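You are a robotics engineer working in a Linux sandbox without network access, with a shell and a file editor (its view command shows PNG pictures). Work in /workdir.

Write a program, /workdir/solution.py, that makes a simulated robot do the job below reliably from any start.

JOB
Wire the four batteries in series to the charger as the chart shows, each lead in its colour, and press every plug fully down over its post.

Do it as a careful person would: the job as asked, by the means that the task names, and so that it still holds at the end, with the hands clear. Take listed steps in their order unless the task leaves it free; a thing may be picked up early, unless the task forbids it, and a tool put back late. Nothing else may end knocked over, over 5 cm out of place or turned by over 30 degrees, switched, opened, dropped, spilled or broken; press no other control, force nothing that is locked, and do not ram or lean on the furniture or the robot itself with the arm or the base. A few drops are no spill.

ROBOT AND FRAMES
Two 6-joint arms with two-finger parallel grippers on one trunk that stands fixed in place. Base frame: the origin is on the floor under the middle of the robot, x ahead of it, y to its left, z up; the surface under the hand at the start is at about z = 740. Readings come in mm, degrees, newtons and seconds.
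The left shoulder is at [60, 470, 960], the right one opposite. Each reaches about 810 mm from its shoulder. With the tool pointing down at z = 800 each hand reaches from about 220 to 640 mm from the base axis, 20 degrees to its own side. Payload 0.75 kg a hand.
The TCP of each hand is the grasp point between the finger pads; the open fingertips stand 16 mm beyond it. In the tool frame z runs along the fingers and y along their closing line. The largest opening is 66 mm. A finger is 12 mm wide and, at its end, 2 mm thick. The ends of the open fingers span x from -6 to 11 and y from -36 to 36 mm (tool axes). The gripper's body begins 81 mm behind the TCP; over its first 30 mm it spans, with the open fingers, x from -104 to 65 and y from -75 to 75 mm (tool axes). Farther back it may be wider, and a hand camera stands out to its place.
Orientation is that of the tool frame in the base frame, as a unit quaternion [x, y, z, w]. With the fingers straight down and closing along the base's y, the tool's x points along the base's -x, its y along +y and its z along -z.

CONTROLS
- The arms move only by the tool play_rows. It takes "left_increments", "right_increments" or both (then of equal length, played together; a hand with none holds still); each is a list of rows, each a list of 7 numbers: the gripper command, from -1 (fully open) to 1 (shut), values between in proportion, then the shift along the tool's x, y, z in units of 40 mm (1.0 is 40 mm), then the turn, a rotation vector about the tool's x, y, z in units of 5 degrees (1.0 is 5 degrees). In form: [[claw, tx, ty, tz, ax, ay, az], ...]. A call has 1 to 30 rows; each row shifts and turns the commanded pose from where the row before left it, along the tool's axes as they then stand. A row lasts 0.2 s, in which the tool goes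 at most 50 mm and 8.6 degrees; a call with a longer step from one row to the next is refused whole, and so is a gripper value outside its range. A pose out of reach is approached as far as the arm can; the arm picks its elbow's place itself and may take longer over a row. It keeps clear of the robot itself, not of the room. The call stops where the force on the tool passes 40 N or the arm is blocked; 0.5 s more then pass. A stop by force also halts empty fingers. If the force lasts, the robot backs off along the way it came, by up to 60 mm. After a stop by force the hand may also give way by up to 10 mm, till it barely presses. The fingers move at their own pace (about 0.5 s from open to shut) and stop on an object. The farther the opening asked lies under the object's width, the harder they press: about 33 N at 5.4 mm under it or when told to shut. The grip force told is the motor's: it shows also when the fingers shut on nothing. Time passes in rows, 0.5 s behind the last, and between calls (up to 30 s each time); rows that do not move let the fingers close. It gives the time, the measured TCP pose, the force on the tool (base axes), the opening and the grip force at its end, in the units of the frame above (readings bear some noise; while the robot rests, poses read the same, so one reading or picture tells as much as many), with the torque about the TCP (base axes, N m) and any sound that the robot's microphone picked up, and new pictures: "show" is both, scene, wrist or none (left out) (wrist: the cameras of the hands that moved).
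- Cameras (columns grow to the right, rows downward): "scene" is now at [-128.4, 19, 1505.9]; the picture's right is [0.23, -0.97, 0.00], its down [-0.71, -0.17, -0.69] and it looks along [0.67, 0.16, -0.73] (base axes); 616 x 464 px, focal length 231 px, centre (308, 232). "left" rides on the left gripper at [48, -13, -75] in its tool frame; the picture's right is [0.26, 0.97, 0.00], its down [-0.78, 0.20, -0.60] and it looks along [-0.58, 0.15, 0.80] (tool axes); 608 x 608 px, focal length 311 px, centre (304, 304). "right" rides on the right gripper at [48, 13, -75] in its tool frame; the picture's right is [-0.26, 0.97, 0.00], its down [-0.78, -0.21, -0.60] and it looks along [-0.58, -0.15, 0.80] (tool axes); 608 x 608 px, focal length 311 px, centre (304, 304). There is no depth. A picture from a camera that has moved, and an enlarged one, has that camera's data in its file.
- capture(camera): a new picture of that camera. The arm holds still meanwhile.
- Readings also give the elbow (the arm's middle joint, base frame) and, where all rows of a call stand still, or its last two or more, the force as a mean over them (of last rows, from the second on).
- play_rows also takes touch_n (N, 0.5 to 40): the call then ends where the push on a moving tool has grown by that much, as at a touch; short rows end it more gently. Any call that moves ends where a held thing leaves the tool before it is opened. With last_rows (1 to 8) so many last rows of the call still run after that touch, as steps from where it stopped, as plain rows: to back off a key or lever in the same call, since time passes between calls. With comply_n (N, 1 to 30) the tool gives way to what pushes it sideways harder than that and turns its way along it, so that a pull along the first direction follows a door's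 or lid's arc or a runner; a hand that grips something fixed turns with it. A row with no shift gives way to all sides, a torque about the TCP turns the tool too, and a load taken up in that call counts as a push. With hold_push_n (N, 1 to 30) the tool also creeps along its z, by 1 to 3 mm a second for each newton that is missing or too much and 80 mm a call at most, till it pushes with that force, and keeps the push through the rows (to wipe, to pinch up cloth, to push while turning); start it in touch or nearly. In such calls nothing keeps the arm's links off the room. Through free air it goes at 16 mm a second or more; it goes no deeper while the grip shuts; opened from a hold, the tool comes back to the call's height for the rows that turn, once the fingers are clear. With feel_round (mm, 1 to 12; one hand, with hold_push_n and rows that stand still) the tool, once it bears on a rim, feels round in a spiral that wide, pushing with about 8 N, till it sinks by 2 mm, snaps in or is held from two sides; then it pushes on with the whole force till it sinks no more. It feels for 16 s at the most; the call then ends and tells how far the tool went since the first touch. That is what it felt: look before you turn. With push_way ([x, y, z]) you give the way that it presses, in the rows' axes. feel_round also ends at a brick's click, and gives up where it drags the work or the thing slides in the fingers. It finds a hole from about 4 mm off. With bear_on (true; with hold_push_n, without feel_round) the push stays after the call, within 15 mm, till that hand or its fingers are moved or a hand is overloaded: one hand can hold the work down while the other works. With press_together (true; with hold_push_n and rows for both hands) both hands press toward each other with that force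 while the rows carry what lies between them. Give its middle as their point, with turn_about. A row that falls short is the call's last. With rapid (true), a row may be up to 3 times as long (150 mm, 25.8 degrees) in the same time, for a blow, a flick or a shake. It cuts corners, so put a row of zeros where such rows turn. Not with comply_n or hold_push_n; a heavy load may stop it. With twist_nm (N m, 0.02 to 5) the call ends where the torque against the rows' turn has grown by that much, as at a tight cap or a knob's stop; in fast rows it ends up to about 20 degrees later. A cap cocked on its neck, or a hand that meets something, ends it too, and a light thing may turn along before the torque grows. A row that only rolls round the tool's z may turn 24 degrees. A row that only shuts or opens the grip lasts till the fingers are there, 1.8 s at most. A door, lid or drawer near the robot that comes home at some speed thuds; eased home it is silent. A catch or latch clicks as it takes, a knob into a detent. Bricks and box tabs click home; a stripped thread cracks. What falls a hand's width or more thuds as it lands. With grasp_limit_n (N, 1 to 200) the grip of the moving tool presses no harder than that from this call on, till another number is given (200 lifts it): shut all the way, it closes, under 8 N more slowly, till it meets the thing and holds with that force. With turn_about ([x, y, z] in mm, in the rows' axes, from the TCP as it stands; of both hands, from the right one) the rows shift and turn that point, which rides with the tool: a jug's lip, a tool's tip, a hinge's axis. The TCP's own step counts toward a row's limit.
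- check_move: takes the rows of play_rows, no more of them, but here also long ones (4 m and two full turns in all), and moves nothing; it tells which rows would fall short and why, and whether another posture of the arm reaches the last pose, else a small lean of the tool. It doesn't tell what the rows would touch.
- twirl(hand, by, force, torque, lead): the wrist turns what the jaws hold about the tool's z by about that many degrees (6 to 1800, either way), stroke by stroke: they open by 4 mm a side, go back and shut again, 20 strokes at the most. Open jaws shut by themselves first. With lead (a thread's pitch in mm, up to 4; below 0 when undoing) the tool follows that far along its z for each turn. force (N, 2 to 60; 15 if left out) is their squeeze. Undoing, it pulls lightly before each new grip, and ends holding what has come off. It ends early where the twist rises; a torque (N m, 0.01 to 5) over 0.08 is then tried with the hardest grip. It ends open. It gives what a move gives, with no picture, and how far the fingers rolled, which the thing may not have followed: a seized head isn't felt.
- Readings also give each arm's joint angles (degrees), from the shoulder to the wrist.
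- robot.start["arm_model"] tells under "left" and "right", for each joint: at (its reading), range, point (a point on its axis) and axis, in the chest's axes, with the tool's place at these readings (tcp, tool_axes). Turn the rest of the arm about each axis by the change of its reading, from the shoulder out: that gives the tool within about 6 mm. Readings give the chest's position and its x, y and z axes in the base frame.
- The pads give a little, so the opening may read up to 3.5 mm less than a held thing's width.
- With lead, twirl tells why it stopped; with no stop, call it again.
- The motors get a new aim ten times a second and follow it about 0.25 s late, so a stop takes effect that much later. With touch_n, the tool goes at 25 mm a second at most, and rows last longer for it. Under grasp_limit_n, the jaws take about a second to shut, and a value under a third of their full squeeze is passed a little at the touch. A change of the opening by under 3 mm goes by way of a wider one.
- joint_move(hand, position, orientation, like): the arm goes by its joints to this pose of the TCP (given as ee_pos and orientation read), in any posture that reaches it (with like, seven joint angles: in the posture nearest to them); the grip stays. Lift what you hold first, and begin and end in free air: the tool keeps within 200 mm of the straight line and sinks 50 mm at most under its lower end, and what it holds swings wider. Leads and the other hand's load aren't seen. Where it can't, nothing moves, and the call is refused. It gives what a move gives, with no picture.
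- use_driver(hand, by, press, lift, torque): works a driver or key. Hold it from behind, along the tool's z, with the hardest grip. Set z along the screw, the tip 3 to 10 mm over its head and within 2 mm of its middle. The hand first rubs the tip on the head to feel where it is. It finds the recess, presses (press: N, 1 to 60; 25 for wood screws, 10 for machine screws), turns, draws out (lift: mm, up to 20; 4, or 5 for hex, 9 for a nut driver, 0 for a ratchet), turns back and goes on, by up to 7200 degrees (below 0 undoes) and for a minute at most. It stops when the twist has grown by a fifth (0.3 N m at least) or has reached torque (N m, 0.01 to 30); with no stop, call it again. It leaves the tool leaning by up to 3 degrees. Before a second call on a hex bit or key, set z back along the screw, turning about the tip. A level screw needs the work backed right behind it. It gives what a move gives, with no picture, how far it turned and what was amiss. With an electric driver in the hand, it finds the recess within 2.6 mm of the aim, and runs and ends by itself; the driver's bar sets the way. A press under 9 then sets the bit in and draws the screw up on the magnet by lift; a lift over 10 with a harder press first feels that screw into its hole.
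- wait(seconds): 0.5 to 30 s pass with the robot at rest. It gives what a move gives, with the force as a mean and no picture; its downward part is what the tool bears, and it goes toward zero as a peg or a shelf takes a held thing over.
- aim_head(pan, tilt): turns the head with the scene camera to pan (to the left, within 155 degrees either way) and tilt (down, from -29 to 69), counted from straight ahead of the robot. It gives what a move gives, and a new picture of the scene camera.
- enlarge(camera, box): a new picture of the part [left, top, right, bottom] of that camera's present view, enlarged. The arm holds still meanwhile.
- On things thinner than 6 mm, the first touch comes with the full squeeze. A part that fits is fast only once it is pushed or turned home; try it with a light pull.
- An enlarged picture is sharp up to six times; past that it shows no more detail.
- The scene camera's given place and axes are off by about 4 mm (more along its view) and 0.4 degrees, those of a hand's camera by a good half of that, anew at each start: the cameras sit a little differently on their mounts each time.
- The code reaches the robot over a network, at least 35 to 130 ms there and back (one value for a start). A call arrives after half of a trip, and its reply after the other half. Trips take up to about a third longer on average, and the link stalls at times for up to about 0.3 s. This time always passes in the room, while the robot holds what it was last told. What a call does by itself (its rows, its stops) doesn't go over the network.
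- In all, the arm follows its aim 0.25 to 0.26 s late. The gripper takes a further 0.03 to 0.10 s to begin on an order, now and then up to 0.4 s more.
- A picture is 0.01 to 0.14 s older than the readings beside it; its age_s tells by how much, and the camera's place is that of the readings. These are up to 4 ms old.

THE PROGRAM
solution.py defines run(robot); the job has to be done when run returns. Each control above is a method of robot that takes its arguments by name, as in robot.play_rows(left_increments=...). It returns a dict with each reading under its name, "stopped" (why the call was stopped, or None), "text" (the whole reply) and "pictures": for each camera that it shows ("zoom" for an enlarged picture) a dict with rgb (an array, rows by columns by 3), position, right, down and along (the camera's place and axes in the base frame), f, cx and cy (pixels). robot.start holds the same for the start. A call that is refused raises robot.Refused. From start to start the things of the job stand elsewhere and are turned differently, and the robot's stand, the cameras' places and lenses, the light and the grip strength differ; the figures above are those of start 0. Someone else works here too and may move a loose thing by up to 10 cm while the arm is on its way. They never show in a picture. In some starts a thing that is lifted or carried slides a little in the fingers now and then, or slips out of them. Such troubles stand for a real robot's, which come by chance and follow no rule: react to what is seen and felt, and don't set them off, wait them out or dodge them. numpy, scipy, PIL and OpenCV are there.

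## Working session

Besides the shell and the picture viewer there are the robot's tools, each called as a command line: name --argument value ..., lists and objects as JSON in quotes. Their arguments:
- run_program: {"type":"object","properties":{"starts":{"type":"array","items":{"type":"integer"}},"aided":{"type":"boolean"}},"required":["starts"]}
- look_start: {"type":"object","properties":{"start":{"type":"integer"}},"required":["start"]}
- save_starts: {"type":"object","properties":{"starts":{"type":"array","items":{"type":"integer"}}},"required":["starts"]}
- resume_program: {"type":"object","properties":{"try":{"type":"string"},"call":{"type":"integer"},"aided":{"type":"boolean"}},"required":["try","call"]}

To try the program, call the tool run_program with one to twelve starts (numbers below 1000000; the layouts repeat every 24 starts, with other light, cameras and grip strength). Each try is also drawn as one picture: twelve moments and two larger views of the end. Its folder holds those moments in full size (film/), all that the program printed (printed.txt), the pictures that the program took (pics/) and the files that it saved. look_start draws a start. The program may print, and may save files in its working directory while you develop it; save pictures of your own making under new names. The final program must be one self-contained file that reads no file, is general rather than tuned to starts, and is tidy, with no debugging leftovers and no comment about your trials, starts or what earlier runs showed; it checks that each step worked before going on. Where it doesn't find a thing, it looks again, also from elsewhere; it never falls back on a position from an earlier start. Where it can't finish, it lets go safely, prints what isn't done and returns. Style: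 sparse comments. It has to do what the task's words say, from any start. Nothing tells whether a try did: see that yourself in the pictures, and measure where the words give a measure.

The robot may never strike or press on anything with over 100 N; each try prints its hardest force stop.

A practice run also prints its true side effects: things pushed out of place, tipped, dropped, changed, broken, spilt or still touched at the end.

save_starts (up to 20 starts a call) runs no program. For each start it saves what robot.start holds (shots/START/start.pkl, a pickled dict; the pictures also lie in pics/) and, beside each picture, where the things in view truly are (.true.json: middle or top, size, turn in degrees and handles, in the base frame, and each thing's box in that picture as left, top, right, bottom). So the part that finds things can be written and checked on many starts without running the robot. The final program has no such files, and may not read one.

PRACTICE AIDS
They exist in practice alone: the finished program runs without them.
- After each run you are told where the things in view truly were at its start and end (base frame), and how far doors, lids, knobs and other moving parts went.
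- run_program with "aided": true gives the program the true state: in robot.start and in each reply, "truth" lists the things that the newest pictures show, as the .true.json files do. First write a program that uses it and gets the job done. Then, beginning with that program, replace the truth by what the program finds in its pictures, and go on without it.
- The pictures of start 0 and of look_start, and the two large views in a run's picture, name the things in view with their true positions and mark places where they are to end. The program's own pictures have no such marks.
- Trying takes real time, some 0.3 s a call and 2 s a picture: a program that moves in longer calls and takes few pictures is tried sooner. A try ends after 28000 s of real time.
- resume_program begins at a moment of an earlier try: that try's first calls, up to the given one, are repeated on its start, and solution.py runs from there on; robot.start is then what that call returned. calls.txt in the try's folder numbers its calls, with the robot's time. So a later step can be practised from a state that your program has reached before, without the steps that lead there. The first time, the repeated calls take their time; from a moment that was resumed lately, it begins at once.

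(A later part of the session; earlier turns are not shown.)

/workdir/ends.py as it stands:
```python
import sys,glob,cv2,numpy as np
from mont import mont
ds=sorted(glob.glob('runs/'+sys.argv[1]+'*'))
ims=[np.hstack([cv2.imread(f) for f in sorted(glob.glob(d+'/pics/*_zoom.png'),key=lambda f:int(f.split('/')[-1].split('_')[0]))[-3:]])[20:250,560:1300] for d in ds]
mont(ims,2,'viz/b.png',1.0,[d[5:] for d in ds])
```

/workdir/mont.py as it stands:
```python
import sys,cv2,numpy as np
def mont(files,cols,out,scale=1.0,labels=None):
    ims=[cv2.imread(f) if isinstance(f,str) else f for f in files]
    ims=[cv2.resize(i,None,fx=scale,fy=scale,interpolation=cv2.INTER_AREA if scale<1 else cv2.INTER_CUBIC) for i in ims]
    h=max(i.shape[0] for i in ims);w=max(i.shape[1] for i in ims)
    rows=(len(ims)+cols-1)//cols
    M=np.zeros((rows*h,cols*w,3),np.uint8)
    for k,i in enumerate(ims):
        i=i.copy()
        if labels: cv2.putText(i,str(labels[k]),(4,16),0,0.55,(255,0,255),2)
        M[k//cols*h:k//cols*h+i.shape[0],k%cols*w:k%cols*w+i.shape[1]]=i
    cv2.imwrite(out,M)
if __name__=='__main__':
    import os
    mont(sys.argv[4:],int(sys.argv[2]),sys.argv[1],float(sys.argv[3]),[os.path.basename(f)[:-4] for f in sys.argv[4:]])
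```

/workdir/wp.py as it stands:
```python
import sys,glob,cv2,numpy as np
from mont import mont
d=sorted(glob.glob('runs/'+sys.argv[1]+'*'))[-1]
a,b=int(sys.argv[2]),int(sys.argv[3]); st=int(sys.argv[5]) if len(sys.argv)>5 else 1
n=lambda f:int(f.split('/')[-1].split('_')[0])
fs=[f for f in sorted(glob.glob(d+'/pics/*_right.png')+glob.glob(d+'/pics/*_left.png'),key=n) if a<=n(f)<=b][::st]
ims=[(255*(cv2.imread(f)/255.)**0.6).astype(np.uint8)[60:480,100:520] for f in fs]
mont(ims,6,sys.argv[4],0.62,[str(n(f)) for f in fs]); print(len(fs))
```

run_program --starts '[3015,3016,3018,3019]'

```text
start 3015: the program ran to its end; ended at 769 s after 414 calls; force stops 0; side effects: none; picture: runs/061_start3015/film.png
truly, at the start (base frame, mm): red lead middle [370.0, 270.0, 746.0]; red plug middle [356.0, 375.0, 755.0], turned -85.0 degrees; red plug middle [375.0, 165.0, 755.0], turned 95.0 degrees; yellow lead middle [317.0, 134.0, 746.0]; yellow plug middle [317.0, 240.0, 755.0], turned -88.0 degrees; yellow plug middle [325.0, 29.0, 755.0], turned 92.0 degrees; yellow lead middle [446.0, -4.0, 746.0]; yellow plug middle [433.0, 100.0, 755.0], turned -85.0 degrees; yellow plug middle [450.0, -110.0, 755.0], turned 95.0 degrees; yellow lead middle [386.0, -219.0, 746.0]; yellow plug middle [374.0, -114.0, 755.0], turned -81.0 degrees; yellow plug middle [408.0, -323.0, 755.0], turned 99.0 degrees; black lead middle [440.0, -309.0, 746.0]; black plug middle [453.0, -204.0, 755.0], turned -99.0 degrees; black plug middle [418.0, -412.0, 755.0], turned 81.0 degrees
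truly, at the end (base frame, mm): red lead middle [518.0, 174.0, 843.0]; red plug middle [550.0, 225.0, 850.0], turned 179.0 degrees; red plug middle [592.0, 133.0, 850.0], turned 172.0 degrees; yellow lead middle [511.0, 64.0, 855.0]; yellow plug middle [593.0, 36.0, 850.0], turned -158.0 degrees; yellow plug middle [509.0, 131.0, 850.0], turned -164.0 degrees; yellow lead middle [542.0, -14.0, 844.0]; yellow plug middle [512.0, 33.0, 850.0], turned -106.0 degrees; yellow plug middle [593.0, -55.0, 850.0], turned 151.0 degrees; yellow lead middle [540.0, -121.0, 844.0]; yellow plug middle [593.0, -152.0, 850.0], turned 173.0 degrees; yellow plug middle [512.0, -62.0, 850.0], turned -100.0 degrees; black lead middle [534.0, -176.0, 857.0]; black plug middle [517.0, -151.0, 850.0], turned 20.0 degrees; black plug middle [558.0, -242.0, 851.0], turned 43.0 degrees
All plugs are down on their posts.

start 3016: the program ran to its end; ended at 807 s after 405 calls; force stops 0; side effects: none; picture: runs/061_start3016/film.png
truly, at the start (base frame, mm): red lead middle [379.0, 275.0, 746.0]; red plug middle [367.0, 380.0, 755.0], turned -86.0 degrees; red plug middle [381.0, 169.0, 755.0], turned 94.0 degrees; yellow lead middle [337.0, 163.0, 746.0]; yellow plug middle [347.0, 269.0, 755.0], turned -93.0 degrees; yellow plug middle [335.0, 58.0, 755.0], turned 87.0 degrees; yellow lead middle [446.0, -25.0, 746.0]; yellow plug middle [436.0, 80.0, 755.0], turned -87.0 degrees; yellow plug middle [448.0, -131.0, 755.0], turned 93.0 degrees; yellow lead middle [356.0, -194.0, 746.0]; yellow plug middle [361.0, -88.0, 755.0], turned -90.0 degrees; yellow plug middle [360.0, -299.0, 755.0], turned 90.0 degrees; black lead middle [455.0, -301.0, 746.0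]; black plug middle [455.0, -195.0, 755.0], turned -92.0 degrees; black plug middle [446.0, -406.0, 755.0], turned 88.0 degrees
truly, at the end (base frame, mm): red lead middle [521.0, 172.0, 839.0]; red plug middle [551.0, 225.0, 850.0], turned 178.0 degrees; red plug middle [593.0, 132.0, 850.0], turned -175.0 degrees; yellow lead middle [510.0, 69.0, 848.0]; yellow plug middle [593.0, 36.0, 850.0], turned -158.0 degrees; yellow plug middle [509.0, 132.0, 850.0], turned -175.0 degrees; yellow lead middle [539.0, -19.0, 843.0]; yellow plug middle [512.0, 33.0, 850.0], turned -107.0 degrees; yellow plug middle [593.0, -57.0, 850.0], turned 180.0 degrees; yellow lead middle [538.0, -152.0, 841.0]; yellow plug middle [596.0, -157.0, 850.0], turned -107.0 degrees; yellow plug middle [512.0, -62.0, 850.0], turned -103.0 degrees; black lead middle [533.0, -203.0, 820.0]; black plug middle [551.0, -242.0, 850.0], turned 142.0 degrees; black plug middle [514.0, -157.0, 850.0], turned -71.0 degrees
Starting the step anew: the plug slipped out of the fingers
Starting the step anew: the red plug does not go onto charger +
All plugs are down on their posts.

start 3018: the program ran to its end; ended at 866 s after 421 calls; force stops 0; side effects: none; picture: runs/061_start3018/film.png
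truly, at the start (base frame, mm): red lead middle [482.0, 289.0, 746.0]; red plug middle [514.0, 390.0, 755.0], turned -110.0 degrees; red plug middle [441.0, 191.0, 755.0], turned 70.0 degrees; yellow lead middle [368.0, 133.0, 746.0]; yellow plug middle [395.0, 235.0, 755.0], turned -102.0 degrees; yellow plug middle [350.0, 29.0, 755.0], turned 78.0 degrees; yellow lead middle [411.0, 20.0, 746.0]; yellow plug middle [389.0, 124.0, 755.0], turned -80.0 degrees; yellow plug middle [425.0, -84.0, 755.0], turned 100.0 degrees; yellow lead middle [361.0, -235.0, 746.0]; yellow plug middle [353.0, -129.0, 755.0], turned -83.0 degrees; yellow plug middle [378.0, -339.0, 755.0], turned 97.0 degrees; black lead middle [415.0, -311.0, 746.0]; black plug middle [403.0, -206.0, 755.0], turned -86.0 degrees; black plug middle [418.0, -417.0, 755.0], turned 94.0 degrees
truly, at the end (base frame, mm): red lead middle [519.0, 180.0, 847.0]; red plug middle [551.0, 225.0, 850.0], turned 178.0 degrees; red plug middle [593.0, 134.0, 850.0], turned 165.0 degrees; yellow lead middle [509.0, 70.0, 848.0]; yellow plug middle [593.0, 36.0, 850.0], turned -159.0 degrees; yellow plug middle [509.0, 132.0, 850.0], turned -174.0 degrees; yellow lead middle [517.0, -40.0, 854.0]; yellow plug middle [593.0, -56.0, 850.0], turned 166.0 degrees; yellow plug middle [511.0, 33.0, 850.0], turned -114.0 degrees; yellow lead middle [540.0, -136.0, 847.0]; yellow plug middle [594.0, -156.0, 850.0], turned -133.0 degrees; yellow plug middle [512.0, -62.0, 850.0], turned -103.0 degrees; black plug middle [551.0, -243.0, 850.0], turned 149.0 degrees; black plug middle [515.0, -157.0, 850.0], turned -69.0 degrees
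Starting the step anew: the yellow plug cannot go onto 3 + the way it is held
Starting the step anew: the left arm stopped: stopped in row 10 (left hand): the held thing left the tool; the commanded pose is now the measured one
All plugs are down on their posts.

start 3019: the program ran to its end; ended at 726 s after 379 calls; force stops 1, the hardest at 40 N; side effects: none; picture: runs/061_start3019/film.png
truly, at the start (base frame, mm): red lead middle [352.0, 197.0, 745.0]; red plug middle [367.0, 301.0, 755.0], turned -101.0 degrees; red plug middle [328.0, 94.0, 755.0], turned 80.0 degrees; yellow lead middle [336.0, 108.0, 745.0]; yellow plug middle [365.0, 209.0, 756.0], turned -103.0 degrees; yellow plug middle [317.0, 4.0, 755.0], turned 78.0 degrees; yellow lead middle [417.0, 6.0, 746.0]; yellow plug middle [405.0, 111.0, 755.0], turned -86.0 degrees; yellow plug middle [420.0, -100.0, 755.0], turned 94.0 degrees; yellow lead middle [425.0, -254.0, 746.0]; yellow plug middle [366.0, -166.0, 755.0], turned -53.0 degrees; yellow plug middle [492.0, -335.0, 755.0], turned 127.0 degrees; black lead middle [444.0, -336.0, 746.0]; black plug middle [426.0, -232.0, 755.0], turned -82.0 degrees; black plug middle [454.0, -441.0, 755.0], turned 98.0 degrees
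truly, at the end (base frame, mm): red lead middle [518.0, 177.0, 846.0]; red plug middle [550.0, 225.0, 850.0], turned 180.0 degrees; red plug middle [592.0, 133.0, 850.0], turned 171.0 degrees; yellow lead middle [505.0, 73.0, 845.0]; yellow plug middle [509.0, 132.0, 850.0], turned -171.0 degrees; yellow plug middle [592.0, 38.0, 850.0], turned 179.0 degrees; yellow lead middle [541.0, -23.0, 843.0]; yellow plug middle [512.0, 33.0, 850.0], turned -107.0 degrees; yellow plug middle [593.0, -58.0, 850.0], turned -165.0 degrees; yellow lead middle [515.0, -141.0, 846.0]; yellow plug middle [512.0, -62.0, 850.0], turned -102.0 degrees; yellow plug middle [593.0, -153.0, 850.0], turned -172.0 degrees; black lead middle [519.0, -212.0, 858.0]; black plug middle [551.0, -244.0, 850.0], turned 173.0 degrees; black plug middle [512.0, -157.0, 850.0], turned -107.0 degrees
Starting the step anew: the right arm stopped: stopped in row 1 (right hand): the force on the tool passed its limit at 40 N (the readings are from after the stop); the commanded pose is now the measured one
All plugs are down on their posts.
```

```bash
cd /workdir; for d in runs/061_*; do echo $d; grep -E " foot |SLIDE" $d/log.txt | grep -B1 -A1 SLIDE | grep -v '^--' | tr -s ' ' | sed 's/lean \[[^]]*\]//' | paste - - - ; done; grep -B12 -A3 "RETRY" runs/061_start3019/log.txt | grep -v "CAL\|rack" | cut -c1-200;  grep -B14 "RETRY the plug slipped" runs/061_start3016/log.txt | grep -v "CAL\|rack" | cut -c1-200; grep -E "PLAN.*black|proud charger -" runs/061_start3015/log.txt | cut -c1-170; grep -E "PLAN|RETRY" runs/061_start3016/log.txt | cut -c1-170; python3 ends.py 061
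```

```text
runs/061_start3015
 131 foot [ 2.3 1.5 12.8]  F [-9.8 -7.2 3. ]	 131 SLIDE	 132 foot [ 2. 1.3 12.1]  F [ 3. 3.2 10.8]
 329 foot [-1.4 -1.2 12.2]  F [ 2.2 -0.1 4. ]	 329 SLIDE	 330 foot [-0.7 0.5 9.8]  F [-14.5 8.3 2.9]
runs/061_start3016
 89 foot [ 1.3 1.2 12.2]  F [0.4 0.2 9.3]	 89 SLIDE	 90 foot [-0.1 -0.1 8.2]  F [10.5 8.4 1.3]
 266 foot [ 0.3 -1.4 12.1]  F [-5.1 3.2 7.1]	 266 SLIDE	 267 foot [-1. 1.1 8.2]  F [-9.2 3.2 4.4]
 301 foot [ 0.3 1.1 18.8]  F [-16.1 8.4 11.4]	 301 SLIDE	 302 foot [ 2.5 -0.1 17.1]  F [-10.6 5.8 15.5]
 306 foot [ 0.5 -1.4 15.5]  F [ 1.1 -1.1 5.9]	 306 SLIDE	 307 foot [ 0.6 -2. 14.8]  F [-10. 3.7 10. ]
 311 foot [ 1.2 -2.5 14.5]  F [-16.1 8.2 6.7]	 311 SLIDE	 312 foot [ 1.3 -3. 14.4]  F [-17.6 7.7 8.6]
 320 foot [ 2.3 1.2 18.6]  F [-13.7 5.6 5.7]	 320 SLIDE	 321 foot [ 0.2 -2.6 12.5]  F [ 3.5 -1.6 8.2]
 325 foot [ 0.3 -2.6 12.5]  F [-11. 5.6 5.9]	 325 SLIDE	 326 foot [ 0.3 -2.6 12.2]  F [-14.6 7.1 10.1]
runs/061_start3018
 115 foot [ 0.6 -0.1 13.3]  F [-15. -6.3 7.5]	 115 SLIDE	 116 foot [-0.3 -1. 5.8]  F [10.4 2.2 5.3]
 249 foot [ 0.2 0.1 13.1]  F [-14.2 -8.3 5.3]	 249 SLIDE	 250 foot [ 0.6 -0. 13.3]  F [13. 6.3 0.9]
runs/061_start3019
 251 foot [ 2.1 -0.8 13. ]  F [-3.8 1.5 11.2]	 251 SLIDE	 252 foot [ 1.8 -0.8 12.6]  F [-0.3 1.2 12.2]
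 321 foot [ 1.1 -1.2 12. ]  F [ 0.4 0.8 11.1]	 321 SLIDE	 322 foot [ 0. -0.3 7.6]  F [ 0.7 -0.7 6.4]
 360 foot [-0.5 0.7 11.8]  F [11.5 -3.3 -1.6]	 360 SLIDE	 361 foot [-0.3 0.4 10.1]  F [ 8.7 -0.4 0.6]
 102   foot [0.1 0.2 9.2] lean [-0.2  0. ] F [-10.7  -8.3   2.5]
 103    sink 2 [-0.   0.1  6.1] [-13.7 -11.4   6.3]
 104    sink 4 [0.5 0.1 4.1] [-7.5 -5.8 13.7]
 105    sink 6 [0.5 0.1 3.7] [-12.3 -11.6  15.3]
 106    sink 8 [ 0.3 -0.1  3.6] [9.4 5.7 8.9]
 107    sink 10 [ 0.  -0.4  0.2] [ 1.4 -0.9 19.8]
 112    posted 3 - [-0.5  0.2  1.1] lean [2.2 4.2] 77/96 core 1.00
 114    sink 5 [-0.8 -1.1  2.5] [9.7 5.2 2.1]
 115    sink 12 [-1.4 -2.2  1.5] [-2.6 -2.6 11.3]
 116    sink 20 [-0.8 -2.   1.1] [-16.9 -14.3  31.8]
 117 RETRY the right arm stopped: stopped in row 1 (right hand): the force on the tool passed its limit at 40 N (the readings are from after the stop); the commanded pose is now the measured one
 124    proud charger - -1.2 [-0.4  0.1 -0.8] [18.9 34. ] core 1.00
 124    proud 4 - -1.0 [-0.6 -0.3 -0.5] [20.6 41. ] core 1.00
 124    proud 3 - -0.9 [-0.5 -0.1 -0.5] [31.7 41. ] core 1.00
 203   press [-1.5  1.5  0.3] F [-3.3 -1.9 29.7]
 209    proud 4 - -1.3 [-0.7 -0.2 -0.7] [19. 38.] core 0.97
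 209    proud charger - -1.4 [-0.5 -0.  -1. ] [18.4 33. ] core 0.99
 209    proud 3 - -1.3 [-1.  -0.  -0.4] [34.3 41. ] core 1.00
 209    proud 4 + -1.5 [-0.9  0.  -0.9] [23.8 40. ] core 1.00
 209    proud 2 - -1.4 [-0.8 -0.1 -0.7] [34.9 39. ] core 1.00
 209    proud 3 + -0.9 [-0.7  0.  -0.4] [22.5 33. ] core 1.00
 209 survey r[364 387]0.80/2~0.9 r[379 168]0.79/3~0.9 y[344 276]0.79/2~0.9 y[333  57]0.78/2~0.9
 209    route room 66 n 58
 209 PLAN left yellow p[332.7  56.7 755.3] tilt 2 boot 85/0 -> 1 - boot -170 lay -125 cost 6.0 grip az 160 tilt 35 [-44.  51.  85. -51.  44. 111.]
 211   inspect 0.76 p[338.5  54.4 753.5] tilt 1 boot 89/1 off [ 5.8 -2.4 -1.9]
 212   near 28 84/101 p[332.7  56.7 755.1] tilt 0 boot 89/0 miss [ -7.9  -0.5 -24.2] F [-4.9  5.4  3.2] 
 213   near 0 85/113 p[332.7  56.7 755.1] tilt 2 boot 91/-2 miss [0.1 1.  0. ] F [-5.1  4.4  4.9] 
 214   width 20.6
 215 RETRY the plug slipped out of the fingers
   6 PLAN right black p[ 406.2 -419.7  755.5] tilt 3 boot 76/-1 -> 4 - boot -60 lay -105 cost 7.7 grip az 180 tilt 30 [ 22.  46.  97. -29.  59. 149.]
  40 PLAN right black p[ 487.2 -329.5  751. ] tilt 90 boot 50/0 -> 4 - boot 100 lay 145 cost 18.1 grip az -90 tilt 50 [ 3. 70. 50. 28. 91. 39.]
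  72 PLAN right black p[420.2 -35.6 751. ] tilt 90 boot 42/18 -> charger - boot 10  cost 16.9 grip az 100 tilt 60 [ 61.  72.  42. -32.  72. -54.]
 106    proud charger - -1.4 [-0.6  0.2 -0.9] [16.6 37. ] core 1.00
 106 PLAN right black p[ 504.  -156.7  850. ] tilt 0 boot 99/0 -> 4 - boot 99  cost 27.6 grip az -0 tilt 30 [ 24.  51.  62.  34.  63. -86.]
 121    proud charger - -1.4 [-0.6  0.2 -0.9] [16.6 37. ] core 1.00
 121 PLAN right black p[ 504.  -156.7  850. ] tilt 0 boot 100/0 -> 4 - boot 20  cost 14.3 grip az -0 tilt 30 [ 24.  51.  61.  34.  64. -87.]
 155    proud charger - -1.0 [-0.5 -0.3 -0.7] [15.6 37. ] core 1.00
 188    proud charger - -1.0 [-0.5 -0.3 -0.7] [15.6 37. ] core 1.00
 220    proud charger - -0.9 [-0.5 -0.3 -0.7] [15.7 37. ] core 1.00
 252    proud charger - -0.9 [-0.5 -0.3 -0.7] [15.7 37. ] core 1.00
 286    proud charger - -0.9 [-0.5 -0.3 -0.7] [15.7 37. ] core 1.00
 317    proud charger - -0.9 [-0.5 -0.3 -0.7] [15.7 37. ] core 1.00
 350    proud charger - -0.9 [-0.5 -0.3 -0.7] [15.7 37. ] core 1.00
 381    proud charger - -0.9 [-0.5 -0.3 -0.7] [15.7 37. ] core 1.00
 414    proud charger - -0.9 [-0.5 -0.3 -0.7] [15.7 37. ] core 1.00
   6 PLAN right black p[ 444.3 -406.1  755.7] tilt 4 boot 84/-2 -> 4 - boot -70 lay -115 cost 5.2 grip az 180 tilt 30 [ 23.  47.  93. -35.  59. 146.]
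  40 PLAN right black p[ 466.2 -301.1  751. ] tilt 90 boot 35/5 -> charger - boot 140  cost 4.5 grip az -90 tilt 50 [ 4. 59. 74. 38. 71. 39.]
  76 PLAN right yellow p[ 358.7 -299.6  755.5] tilt 3 boot 87/-1 -> 3 - boot -100 lay -145 cost 4.7 grip az 180 tilt 30 [ 43.  45.  97. -26.  62. 156.]
 110 PLAN right yellow p[ 400.1 -164.8  751. ] tilt 90 boot -22/12 -> 4 + boot -160  cost 6.7 grip az -110 tilt 50 [ 27.  44. 111.  97.  30.  54.]
 145 PLAN right yellow p[433.1  87.6 755.5] tilt 3 boot -84/-0 -> 2 - boot -100 lay -145 cost 8.5 grip az 150 tilt 35 [ 55.  68.  51.  11.  25. -18.]
 176 PLAN right yellow p[391.1 -56.  751. ] tilt 90 boot -16/14 -> 3 + boot -170  cost 6.6 grip az -110 tilt 50 [40. 50. 96. 88. 25. 71.]
 209 PLAN left yellow p[332.7  56.7 755.3] tilt 2 boot 85/0 -> 1 - boot -170 lay -125 cost 6.0 grip az 160 tilt 35 [-44.  51.  85. -51.  44. 111.]
 215 RETRY the plug slipped out of the fingers
 222 PLAN left yellow p[333.2  55.4 755.3] tilt 2 boot 84/0 -> 1 - boot -180 lay -135 cost 6.9 grip az -170 tilt 40 [-47.  46. 100. -91.  24. 125.]
 254 PLAN left yellow p[385.8  44.7 751. ] tilt 90 boot 82/-12 -> 2 + boot -160  cost 5.0 grip az 80 tilt 55 [-63.  54.  84.  56.  35.  79.]
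 286 PLAN left red p[364.  387.1 755.4] tilt 2 boot -83/-1 -> charger + boot -180 lay -135 cost 6.9 grip az 160 tilt 20 [ -28.   35.  115.   33.   42. -132.]
 326 RETRY the red plug does not go onto charger +
 335 PLAN left red p[386.8 404.9 751. ] tilt 90 boot -28/9 -> charger + boot -180 lay -135 cost 10.4 grip az 100 tilt 50 [  9.  51.  93. -34.  69. -30.]
 372 PLAN left red p[432.6 119.  751. ] tilt 90 boot 81/69 -> 1 + boot -170  cost 4.7 grip az 160 tilt 50 [-53.  50.  95.  81.  28.  63.]
```

View /workdir/viz/b.png

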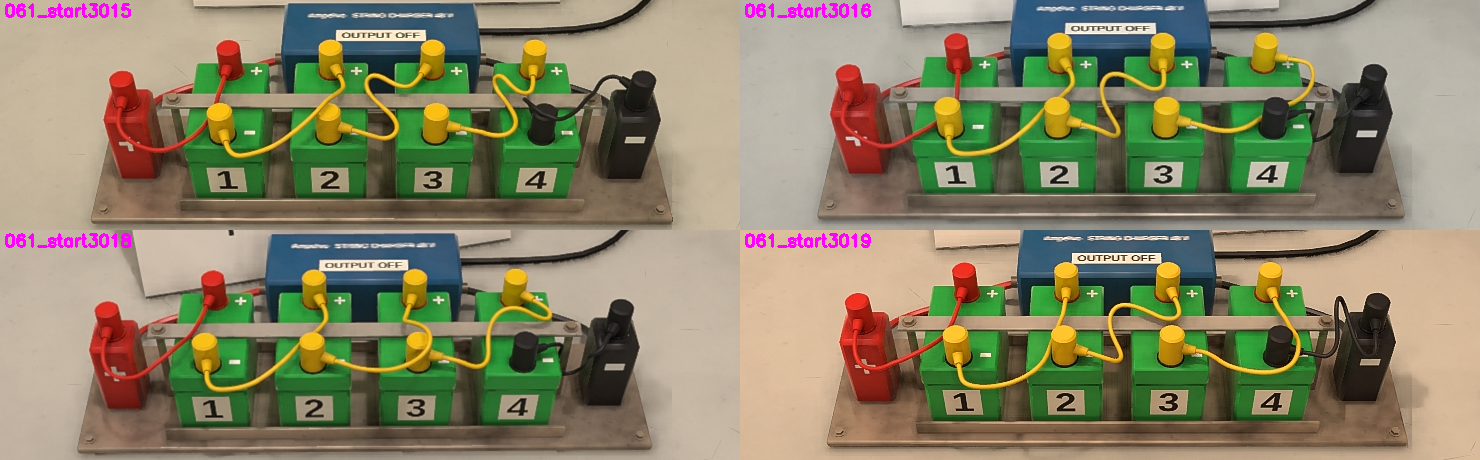

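```bash
cd /workdir && awk '$1<=40' runs/061_start3015/log.txt | grep -v CAL | cut -c1-200; python3 wp.py 061_start3015 10 48 viz/a.png;  awk '$1>=286 && $1<=306' runs/061_start3016/log.txt | grep -v CAL | cut -c1-160
```

```text
   0    tips left [ 5.6 -0.3 -2.5] 262/410
   0    tips right [-1.4 -1.4  4.3] 230/382
   6    rack left [12.5  5.  10. ] [-1.9 -0.8  2.3] (np.float64(265.0), np.float64(475.0))
   6    rack right [18.5 -8.7 -2.9] [ 1.1  0.4 -3. ] (np.float64(271.0), np.float64(423.0))
   6 survey r[348 375]0.80/2~0.9 r[367 156]0.79/2~0.9 y[ 363 -114]0.79/2~0.9 y[424 101]0.79/2~0.9 y[ 441 -118]0.78/1~0.9 y[309 241]0.78/1~1.0 y[316  21]0.76/1~1.0 y[ 398 -331]0.73/2~0.9 b[ 406 -420]0.
   6    route room 66 n 74
   6 PLAN right black p[ 406.2 -419.7  755.5] tilt 3 boot 76/-1 -> 4 - boot -60 lay -105 cost 7.7 grip az 180 tilt 30 [ 22.  46.  97. -29.  59. 149.]
   8   inspect 0.72 p[ 408.4 -418.   756.5] tilt 1 boot 81/0 off [2.2 1.7 1. ]
   8    route room 67 n 73
   9   near 28 58/87 p[ 406.2 -419.7  755.2] tilt 1 boot 82/-0 miss [ -3.4  -2.4 -28.7] F [0.6 0.6 3.4] 
  10   near 0 63/98 p[ 406.2 -419.7  755.2] tilt 2 boot 82/-2 miss [ 2.3 -0.9 -1.5] F [1.  1.  3.8] 
  11   width 21.1
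  12   held [-0.3  0.1 10.7] [-24.6   0.  -51.7] 0.82 
  12    adapt 0 0.0
  15   held [0.5 0.2 9.9] [-21.3   0.2 -53.2] 0.70 
  15    rack right [-8.6 -8.3  1.8] [-0.2  1.7  0.3] (np.float64(153.0), np.float64(975.0))
  15   foot [15.7 -8.3 35.7] lean [ 0.3 -3.2] F [-13.6  -5.7  -1. ]
  16   held [ 0.5  0.3 10. ] [-20.6   0.3 -53.5] 0.73 
  16    rack right [-0.5 -4.1 -0.2] [-0.1 -0.4  0.1] (np.float64(132.0), np.float64(968.0))
  16   foot [ 0.9  2.3 27.2] lean [ 0.8 -0. ] F [14.7  7.4 -1.6]
  17   held [ 0.3  0.2 10.2] [-21.2   0.3 -53.2] 0.64 
  17    rack right [ 0.5 -0.5 -0.5] [ 0.2 -0.3 -0. ] (np.float64(122.0), np.float64(916.0))
  17   foot [-0.8  0.5 24.2] lean [0.  0.6] F [15.   6.7 -2.8]
  18   held [ 0.1  0.2 10.4] [-22.5   0.2 -52.7] 0.76 
  18    rack right [ 0.1  4.6 -0.1] [-0.1  0.   0. ] (np.float64(134.0), np.float64(880.0))
  18   foot [ 0.6 -6.1 18.1] lean [-0.5  1.3] F [13.9  7.1 -1.6]
  19   held [0.7 0.3 9.7] [-19.3   0.8 -54. ] 0.72 
  19    rack right [-0.6 -4.1  0.5] [-0.1  0.4 -0.1] (np.float64(144.0), np.float64(1009.0))
  19   foot [ 0.1  3.2 29.7] lean [ 1.3 -3.1] F [-12.7  -4.7  -0.6]
  20   held [ 0.2  0.2 10.3] [-21.7   0.2 -53. ] 0.62 
  20    rack right [ 0.3  0.3 -0.3] [ 0.4  0.2 -0. ] (np.float64(106.0), np.float64(968.0))
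  20   foot [-0.3 -1.5 24.3] lean [-0.1  0.5] F [-9.5 -4.1 -0.4]
  21   held [ 0.3  0.2 10.2] [-22.    0.4 -52.9] 0.65 
  21    rack right [-0.1 -0.2 -0.4] [-0.1 -0.4 -0. ] (np.float64(95.0), np.float64(902.0))
  21   foot [-1.1  0.3 16.6] lean [-0.8  2.5] F [-0.9 -1.1  2.2]
  22   held [ 0.2  0.2 10.3] [-22.7   0.1 -52.6] 0.73 
  22    rack right [ 0.3  3.5 -0.2] [0.5 0.4 0.1] (np.float64(111.0), np.float64(795.0))
  22   foot [-0.5 -4.   8.8] lean [-0.5  1.4] F [14.4  6.4 -1.6]
  23    sink 2 [1.2 0.7 2.7] [-2.6 -1.1  1.8]
  24    sink 4 [ 2.2 -1.4 -1.2] [-2.8 -0.9  3.1]
  28    rack right [-0.2 -3.  -0.2] [-1.2 -0.7 -0.3] (np.float64(110.0), np.float64(1074.0))
  28    posted 4 - [ 0.3  2.5 -2.2] lean [ 1.1 -0.6] 40/57 core 1.00
  30    sink 5 [-0.6 -1.2 -1.2] [13.2  4.6  2.7]
  31    sink 12 [-0.5 -1.2 -1.4] [8.2 1.8 9.7]
  32    sink 20 [-1.  -1.4 -1.8] [-5.  -2.7 20.3]
  33    rack right [ 0.7  0.5 -0.9] [0.8 0.1 0.2] (np.float64(98.0), np.float64(891.0))
  33   press [-1.7 -1.4 -0.9] F [-2.  -2.4 20.9]
  40 survey r[348 375]0.80/2~0.9 r[367 156]0.79/2~0.9 y[ 397 -330]0.80/3~0.9 y[ 364 -114]0.79/2~0.9 y[ 441 -118]0.79/1~0.9 y[424 101]0.78/2~0.9 y[309 241]0.78/1~1.0 y[316  21]0.76/1~1.0 b[ 487 -330]0.
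  40    route room 39 n 54
  40 PLAN right black p[ 487.2 -329.5  751. ] tilt 90 boot 50/0 -> 4 - boot 100 lay 145 cost 18.1 grip az -90 tilt 50 [ 3. 70. 50. 28. 91. 39.]
14
 286    proud 4 - -1.3 [-0.7 -0.2 -0.7] [19.2 38. ] core 0.97
 286    proud charger - -1.4 [-0.5 -0.  -1. ] [18.3 33. ] core 0.99
 286    proud 3 - -1.3 [-0.9 -0.  -0.4] [34.6 41. ] core 1.00
 286    proud 4 + -1.7 [-1.   0.  -0.9] [24.6 40. ] core 1.00
 286    proud 2 - -1.3 [-0.8 -0.1 -0.5] [31.9 39. ] core 1.00
 286    proud 3 + -0.9 [-0.7  0.  -0.4] [22.5 33. ] core 1.00
 286    proud 1 - -1.4 [-0.6 -0.1 -0.9] [32.6 34. ] core 1.00
 286    proud 2 + -1.0 [-0.6  0.  -0.5] [22.9 32. ] core 1.00
 286 survey r[364 387]0.80/2~0.9 r[379 168]0.79/3~0.9
 286    route room 64 n 49
 286 PLAN left red p[364.  387.1 755.4] tilt 2 boot -83/-1 -> charger + boot -180 lay -135 cost 6.9 grip az 160 tilt 20 [ -28.   35.  115.   33.   42. -132.]
 287   inspect 0.78 p[365.4 388.4 752.9] tilt 1 boot -84/1 off [ 1.4  1.3 -2.5]
 288   near 28 81/95 p[364.  387.1 755.2] tilt 1 boot -84/1 miss [ -2.9  -1.1 -28.8] F [ 1.7 -0.6  2.2] 
 289   near 0 92/117 p[364.  387.1 755.2] tilt 1 boot -84/1 miss [ 2.3 -0.1  0.5] F [ 0.8 -0.5  3.5] 
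 290   width 20.5
 291   held [ 0.4 -0.2  7. ] [-13.3  -1.1 -55.7] 0.79 
 291    adapt 0 0.0
 293   held [ 2.7 -1.8  2.4] [  4.2   1.5 -57.1] 0.48 TURNED 21
 293    rack left [-2.4 -0.4  1.9] [ 0.  -0.3 -0.4] (np.float64(177.0), np.float64(483.0))
 293   foot [-18.7  -0.5  40.5] lean [-14.8   7.9] F [-1.8  0.3  1.8]
 293    adapt 0 1.5
 294   held [0.2 0.9 6.9] [ -8.1 -11.4 -55.6] 0.38 
 294    rack left [ 0.8 -0.4  0.4] [ 0.1  0.2 -0.3] (np.float64(112.0), np.float64(281.0))
 294   foot [-2.9  0.8 27.8] lean [ 0.1 -0.1] F [-16.8   9.4  -1.9]
 295   held [ 1.7 -1.7  0.6] [ 17.4  -1.2 -54.6] 0.37 
 295    rack left [ 0.1 -0.1  0.1] [-0.   0.3 -0.1] (np.float64(118.0), np.float64(291.0))
 295   foot [ 0.1 -0.6 23.3] lean [-0.2 -0.1] F [-17.7   8.2  -1.8]
 296   held [ 5.  -4.8 -3.5] [ 16.7  12.3 -53.4] 0.38 
 296    rack left [-0.6  0.   0. ] [ 0.  -0.1  0.2] (np.float64(114.0), np.float64(280.0))
 296   foot [ 0.7 -0.8 19.3] lean [-0.  0.] F [ 5.7 -2.5  3.3]
 297   held [ 4.6 -4.3 -2.5] [ 15.1  10.5 -54.3] 0.40 
 297    rack left [ 0.2  0.3 -0.8] [-0.7 -0.2  0. ] (np.float64(120.0), np.float64(285.0))
 297   foot [ 1.  -3.6 15.4] lean [ 0.  -0.2] F [ 2.7 -2.3  3.6]
 298    TRAILS [ -5.    1.1 -11.4] [ 2.  -1.8 -5.8]
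 298   held [ 8.  -1.3 -1.2] [-15.    7.1 -54.8] 0.45 
 298    rack left [ 0.2 -0.4  0.4] [ 0.3  0.1 -0.1] (np.float64(109.0), np.float64(262.0))
 298   foot [-5.7  1.7 19.3] lean [ 1.5 -0.4] F [ 2.  -1.8 -5.8]
 299   held [-3.8  2.   3.3] [ 32.6 -14.3 -44.9] 0.42 
 299    rack left [-0.1  0.3 -0.5] [-2.3 -2.5  0.1] (np.float64(104.0), np.float64(292.0))
 299   foot [ 3.2  0.6 26.9] lean [ 2.5 -2.2] F [-1.2  0.  -3.4]
 300   held [10.2 -1.5 -3.7] [-17.2   7.3 -54.2] 0.38 
 300    rack left [-0.1 -0.2  0.1] [ 2.   2.6 -0.2] (np.float64(126.0), np.float64(293.0))
 300   foot [ 0.3  1.1 19.3] lean [-2.4  2.1] F [17.7 -8.1  2.8]
 301    TRAILS [ 0.7  1.2 12.1] [-16.1   8.4  11.4]
 301   held [ 9.6 -1.6 -3.2] [-17.8   8.3 -53.8] 0.40 
 301    rack left [0.5 0.2 0.3] [0.4 0.1 0. ] (np.float64(118.0), np.float64(278.0))
 301   foot [ 0.3  1.1 18.8] lean [-0.4  0.5] F [-16.1   8.4  11.4]
 301   SLIDE
 302   held [10.7 -1.6 -6.3] [-18.5   7.3 -53.7] 0.37 
 302    rack left [ 0.  -0.1 -0. ] [0.1 0.  0.2] (np.float64(115.0), np.float64(279.0))
 302   foot [ 2.5 -0.1 17.1] lean [-0.9  0.5] F [-10.6   5.8  15.5]
 303   held [10.3 -2.1 -5.7] [-18.3   9.7 -53.4] 0.42 
 303    rack left [-0.6 -0.4  0.5] [ 0.1 -0.1 -0. ] (np.float64(110.0), np.float64(274.0))
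 303   foot [-3.5  0.2 25.9] lean [ 1.2 -0.3] F [-14.    6.6  -3.1]
 304   held [11.  -2.2 -6.5] [-18.4   9.3 -53.5] 0.37 
 304    rack left [ 0.3  0.1 -0.2] [-0.  -0.1 -0.1] (np.float64(114.0), np.float64(269.0))
 304   foot [-1.8  0.1 19.1] lean [ 0.5 -0.4] F [15.7 -7.7 -1.4]
 305   held [11.1 -1.8 -6.7] [-19.2   8.3 -53.4] 0.37 
 305    rack left [-0.2  0.3 -0.2] [-0. -0.  0.] (np.float64(117.0), np.float64(279.0))
 305   foot [ 0.4 -0.5 19. ] lean [ 0. -0.] F [18.6 -9.3  0.2]
 306   held [12.6 -1.9 -8.7] [-20.7   8.7 -52.7] 0.37 
 306    rack left [0.  0.1 0.2] [ 0.1 -0.  -0. ] (np.float64(115.0), np.float64(276.0))
 306   foot [ 0.5 -1.4 15.5] lean [-0.6  0.4] F [ 1.1 -1.1  5.9]
 306   SLIDE
```

View /workdir/viz/a.png

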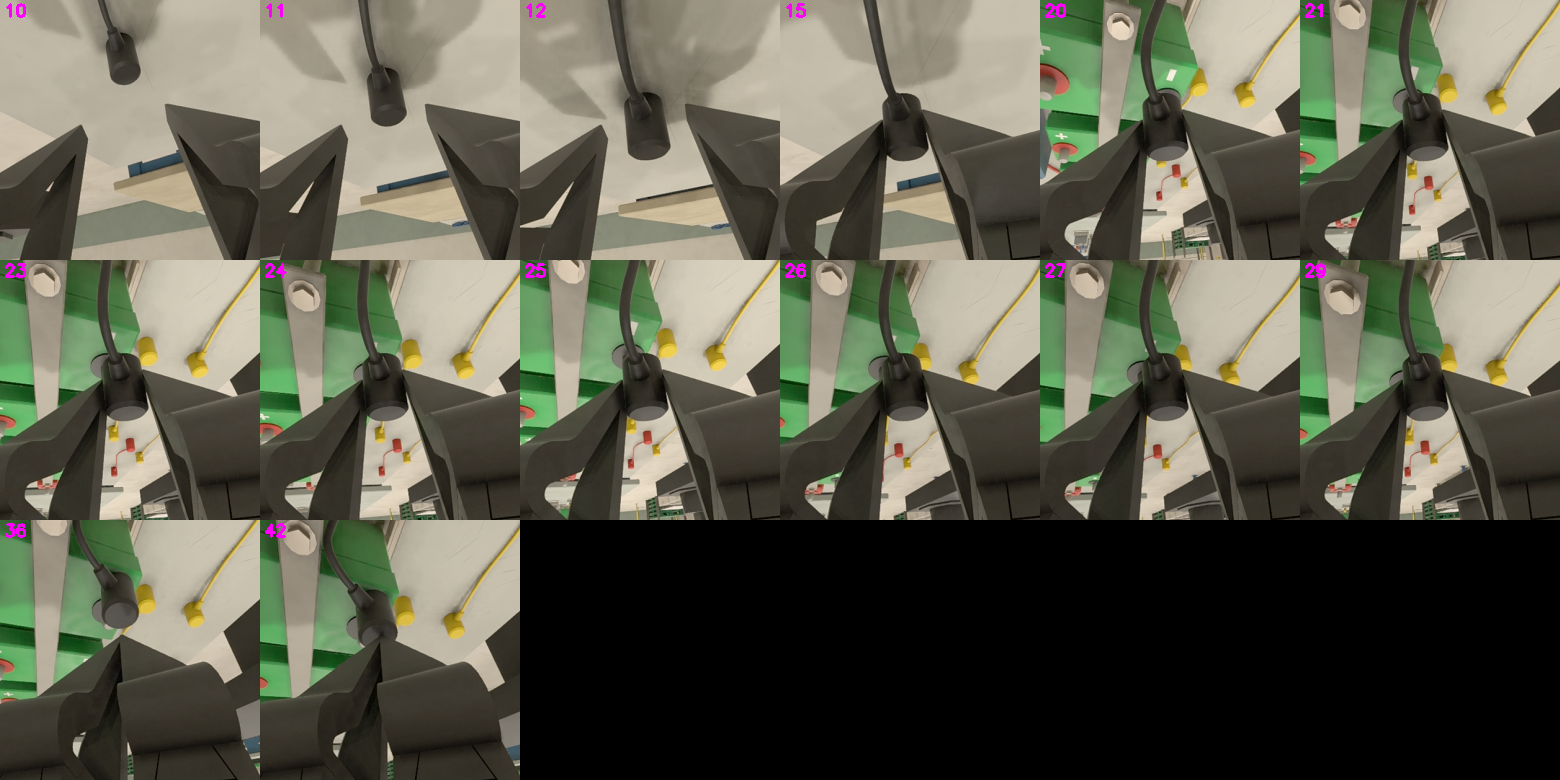

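```bash
cd /workdir && python3 fin.py && wc -l solution.py && grep -n "def find_rack" -A70 arm.py
```

```text
unused ['_', '__init__'] attrs []
undefined []
1914 lines; long: []
1913 solution.py
290:    def find_rack(self, view, rack, span, pivot=(0, 0, TOP)):
291-        """Correct the arm's idea of the world by where the rack is seen."""
292-        start = align(view, RACK, rack, span) if span else rack
293-        (seen,), ((hits, n),) = fit([view], RACK, [rack], (10, 2.5), (14, 10, 8, 5, 3, 2, 2), pivot, [start])
294-        score = hits.round(), n  #dev
295-        log('   rack', self.side, apply(seen, pivot) - apply(rack, pivot), Rot.from_matrix(seen[:3, :3] @ rack[:3, :3].T).as_rotvec(degrees=True), score)
296-        camera = rack @ inv(seen) @ view.T
297-        as_expected = norm(apply(seen, pivot) - apply(rack, pivot)) < 1.5
298-        enough = min(60, (10 if as_expected else 25) + 0.25 * n)
299-        if hits < enough or not self.learn(view.reading, camera @ inv(self.camera)):
300-            return False
301-        view.T = camera
302-        return True
303-
```

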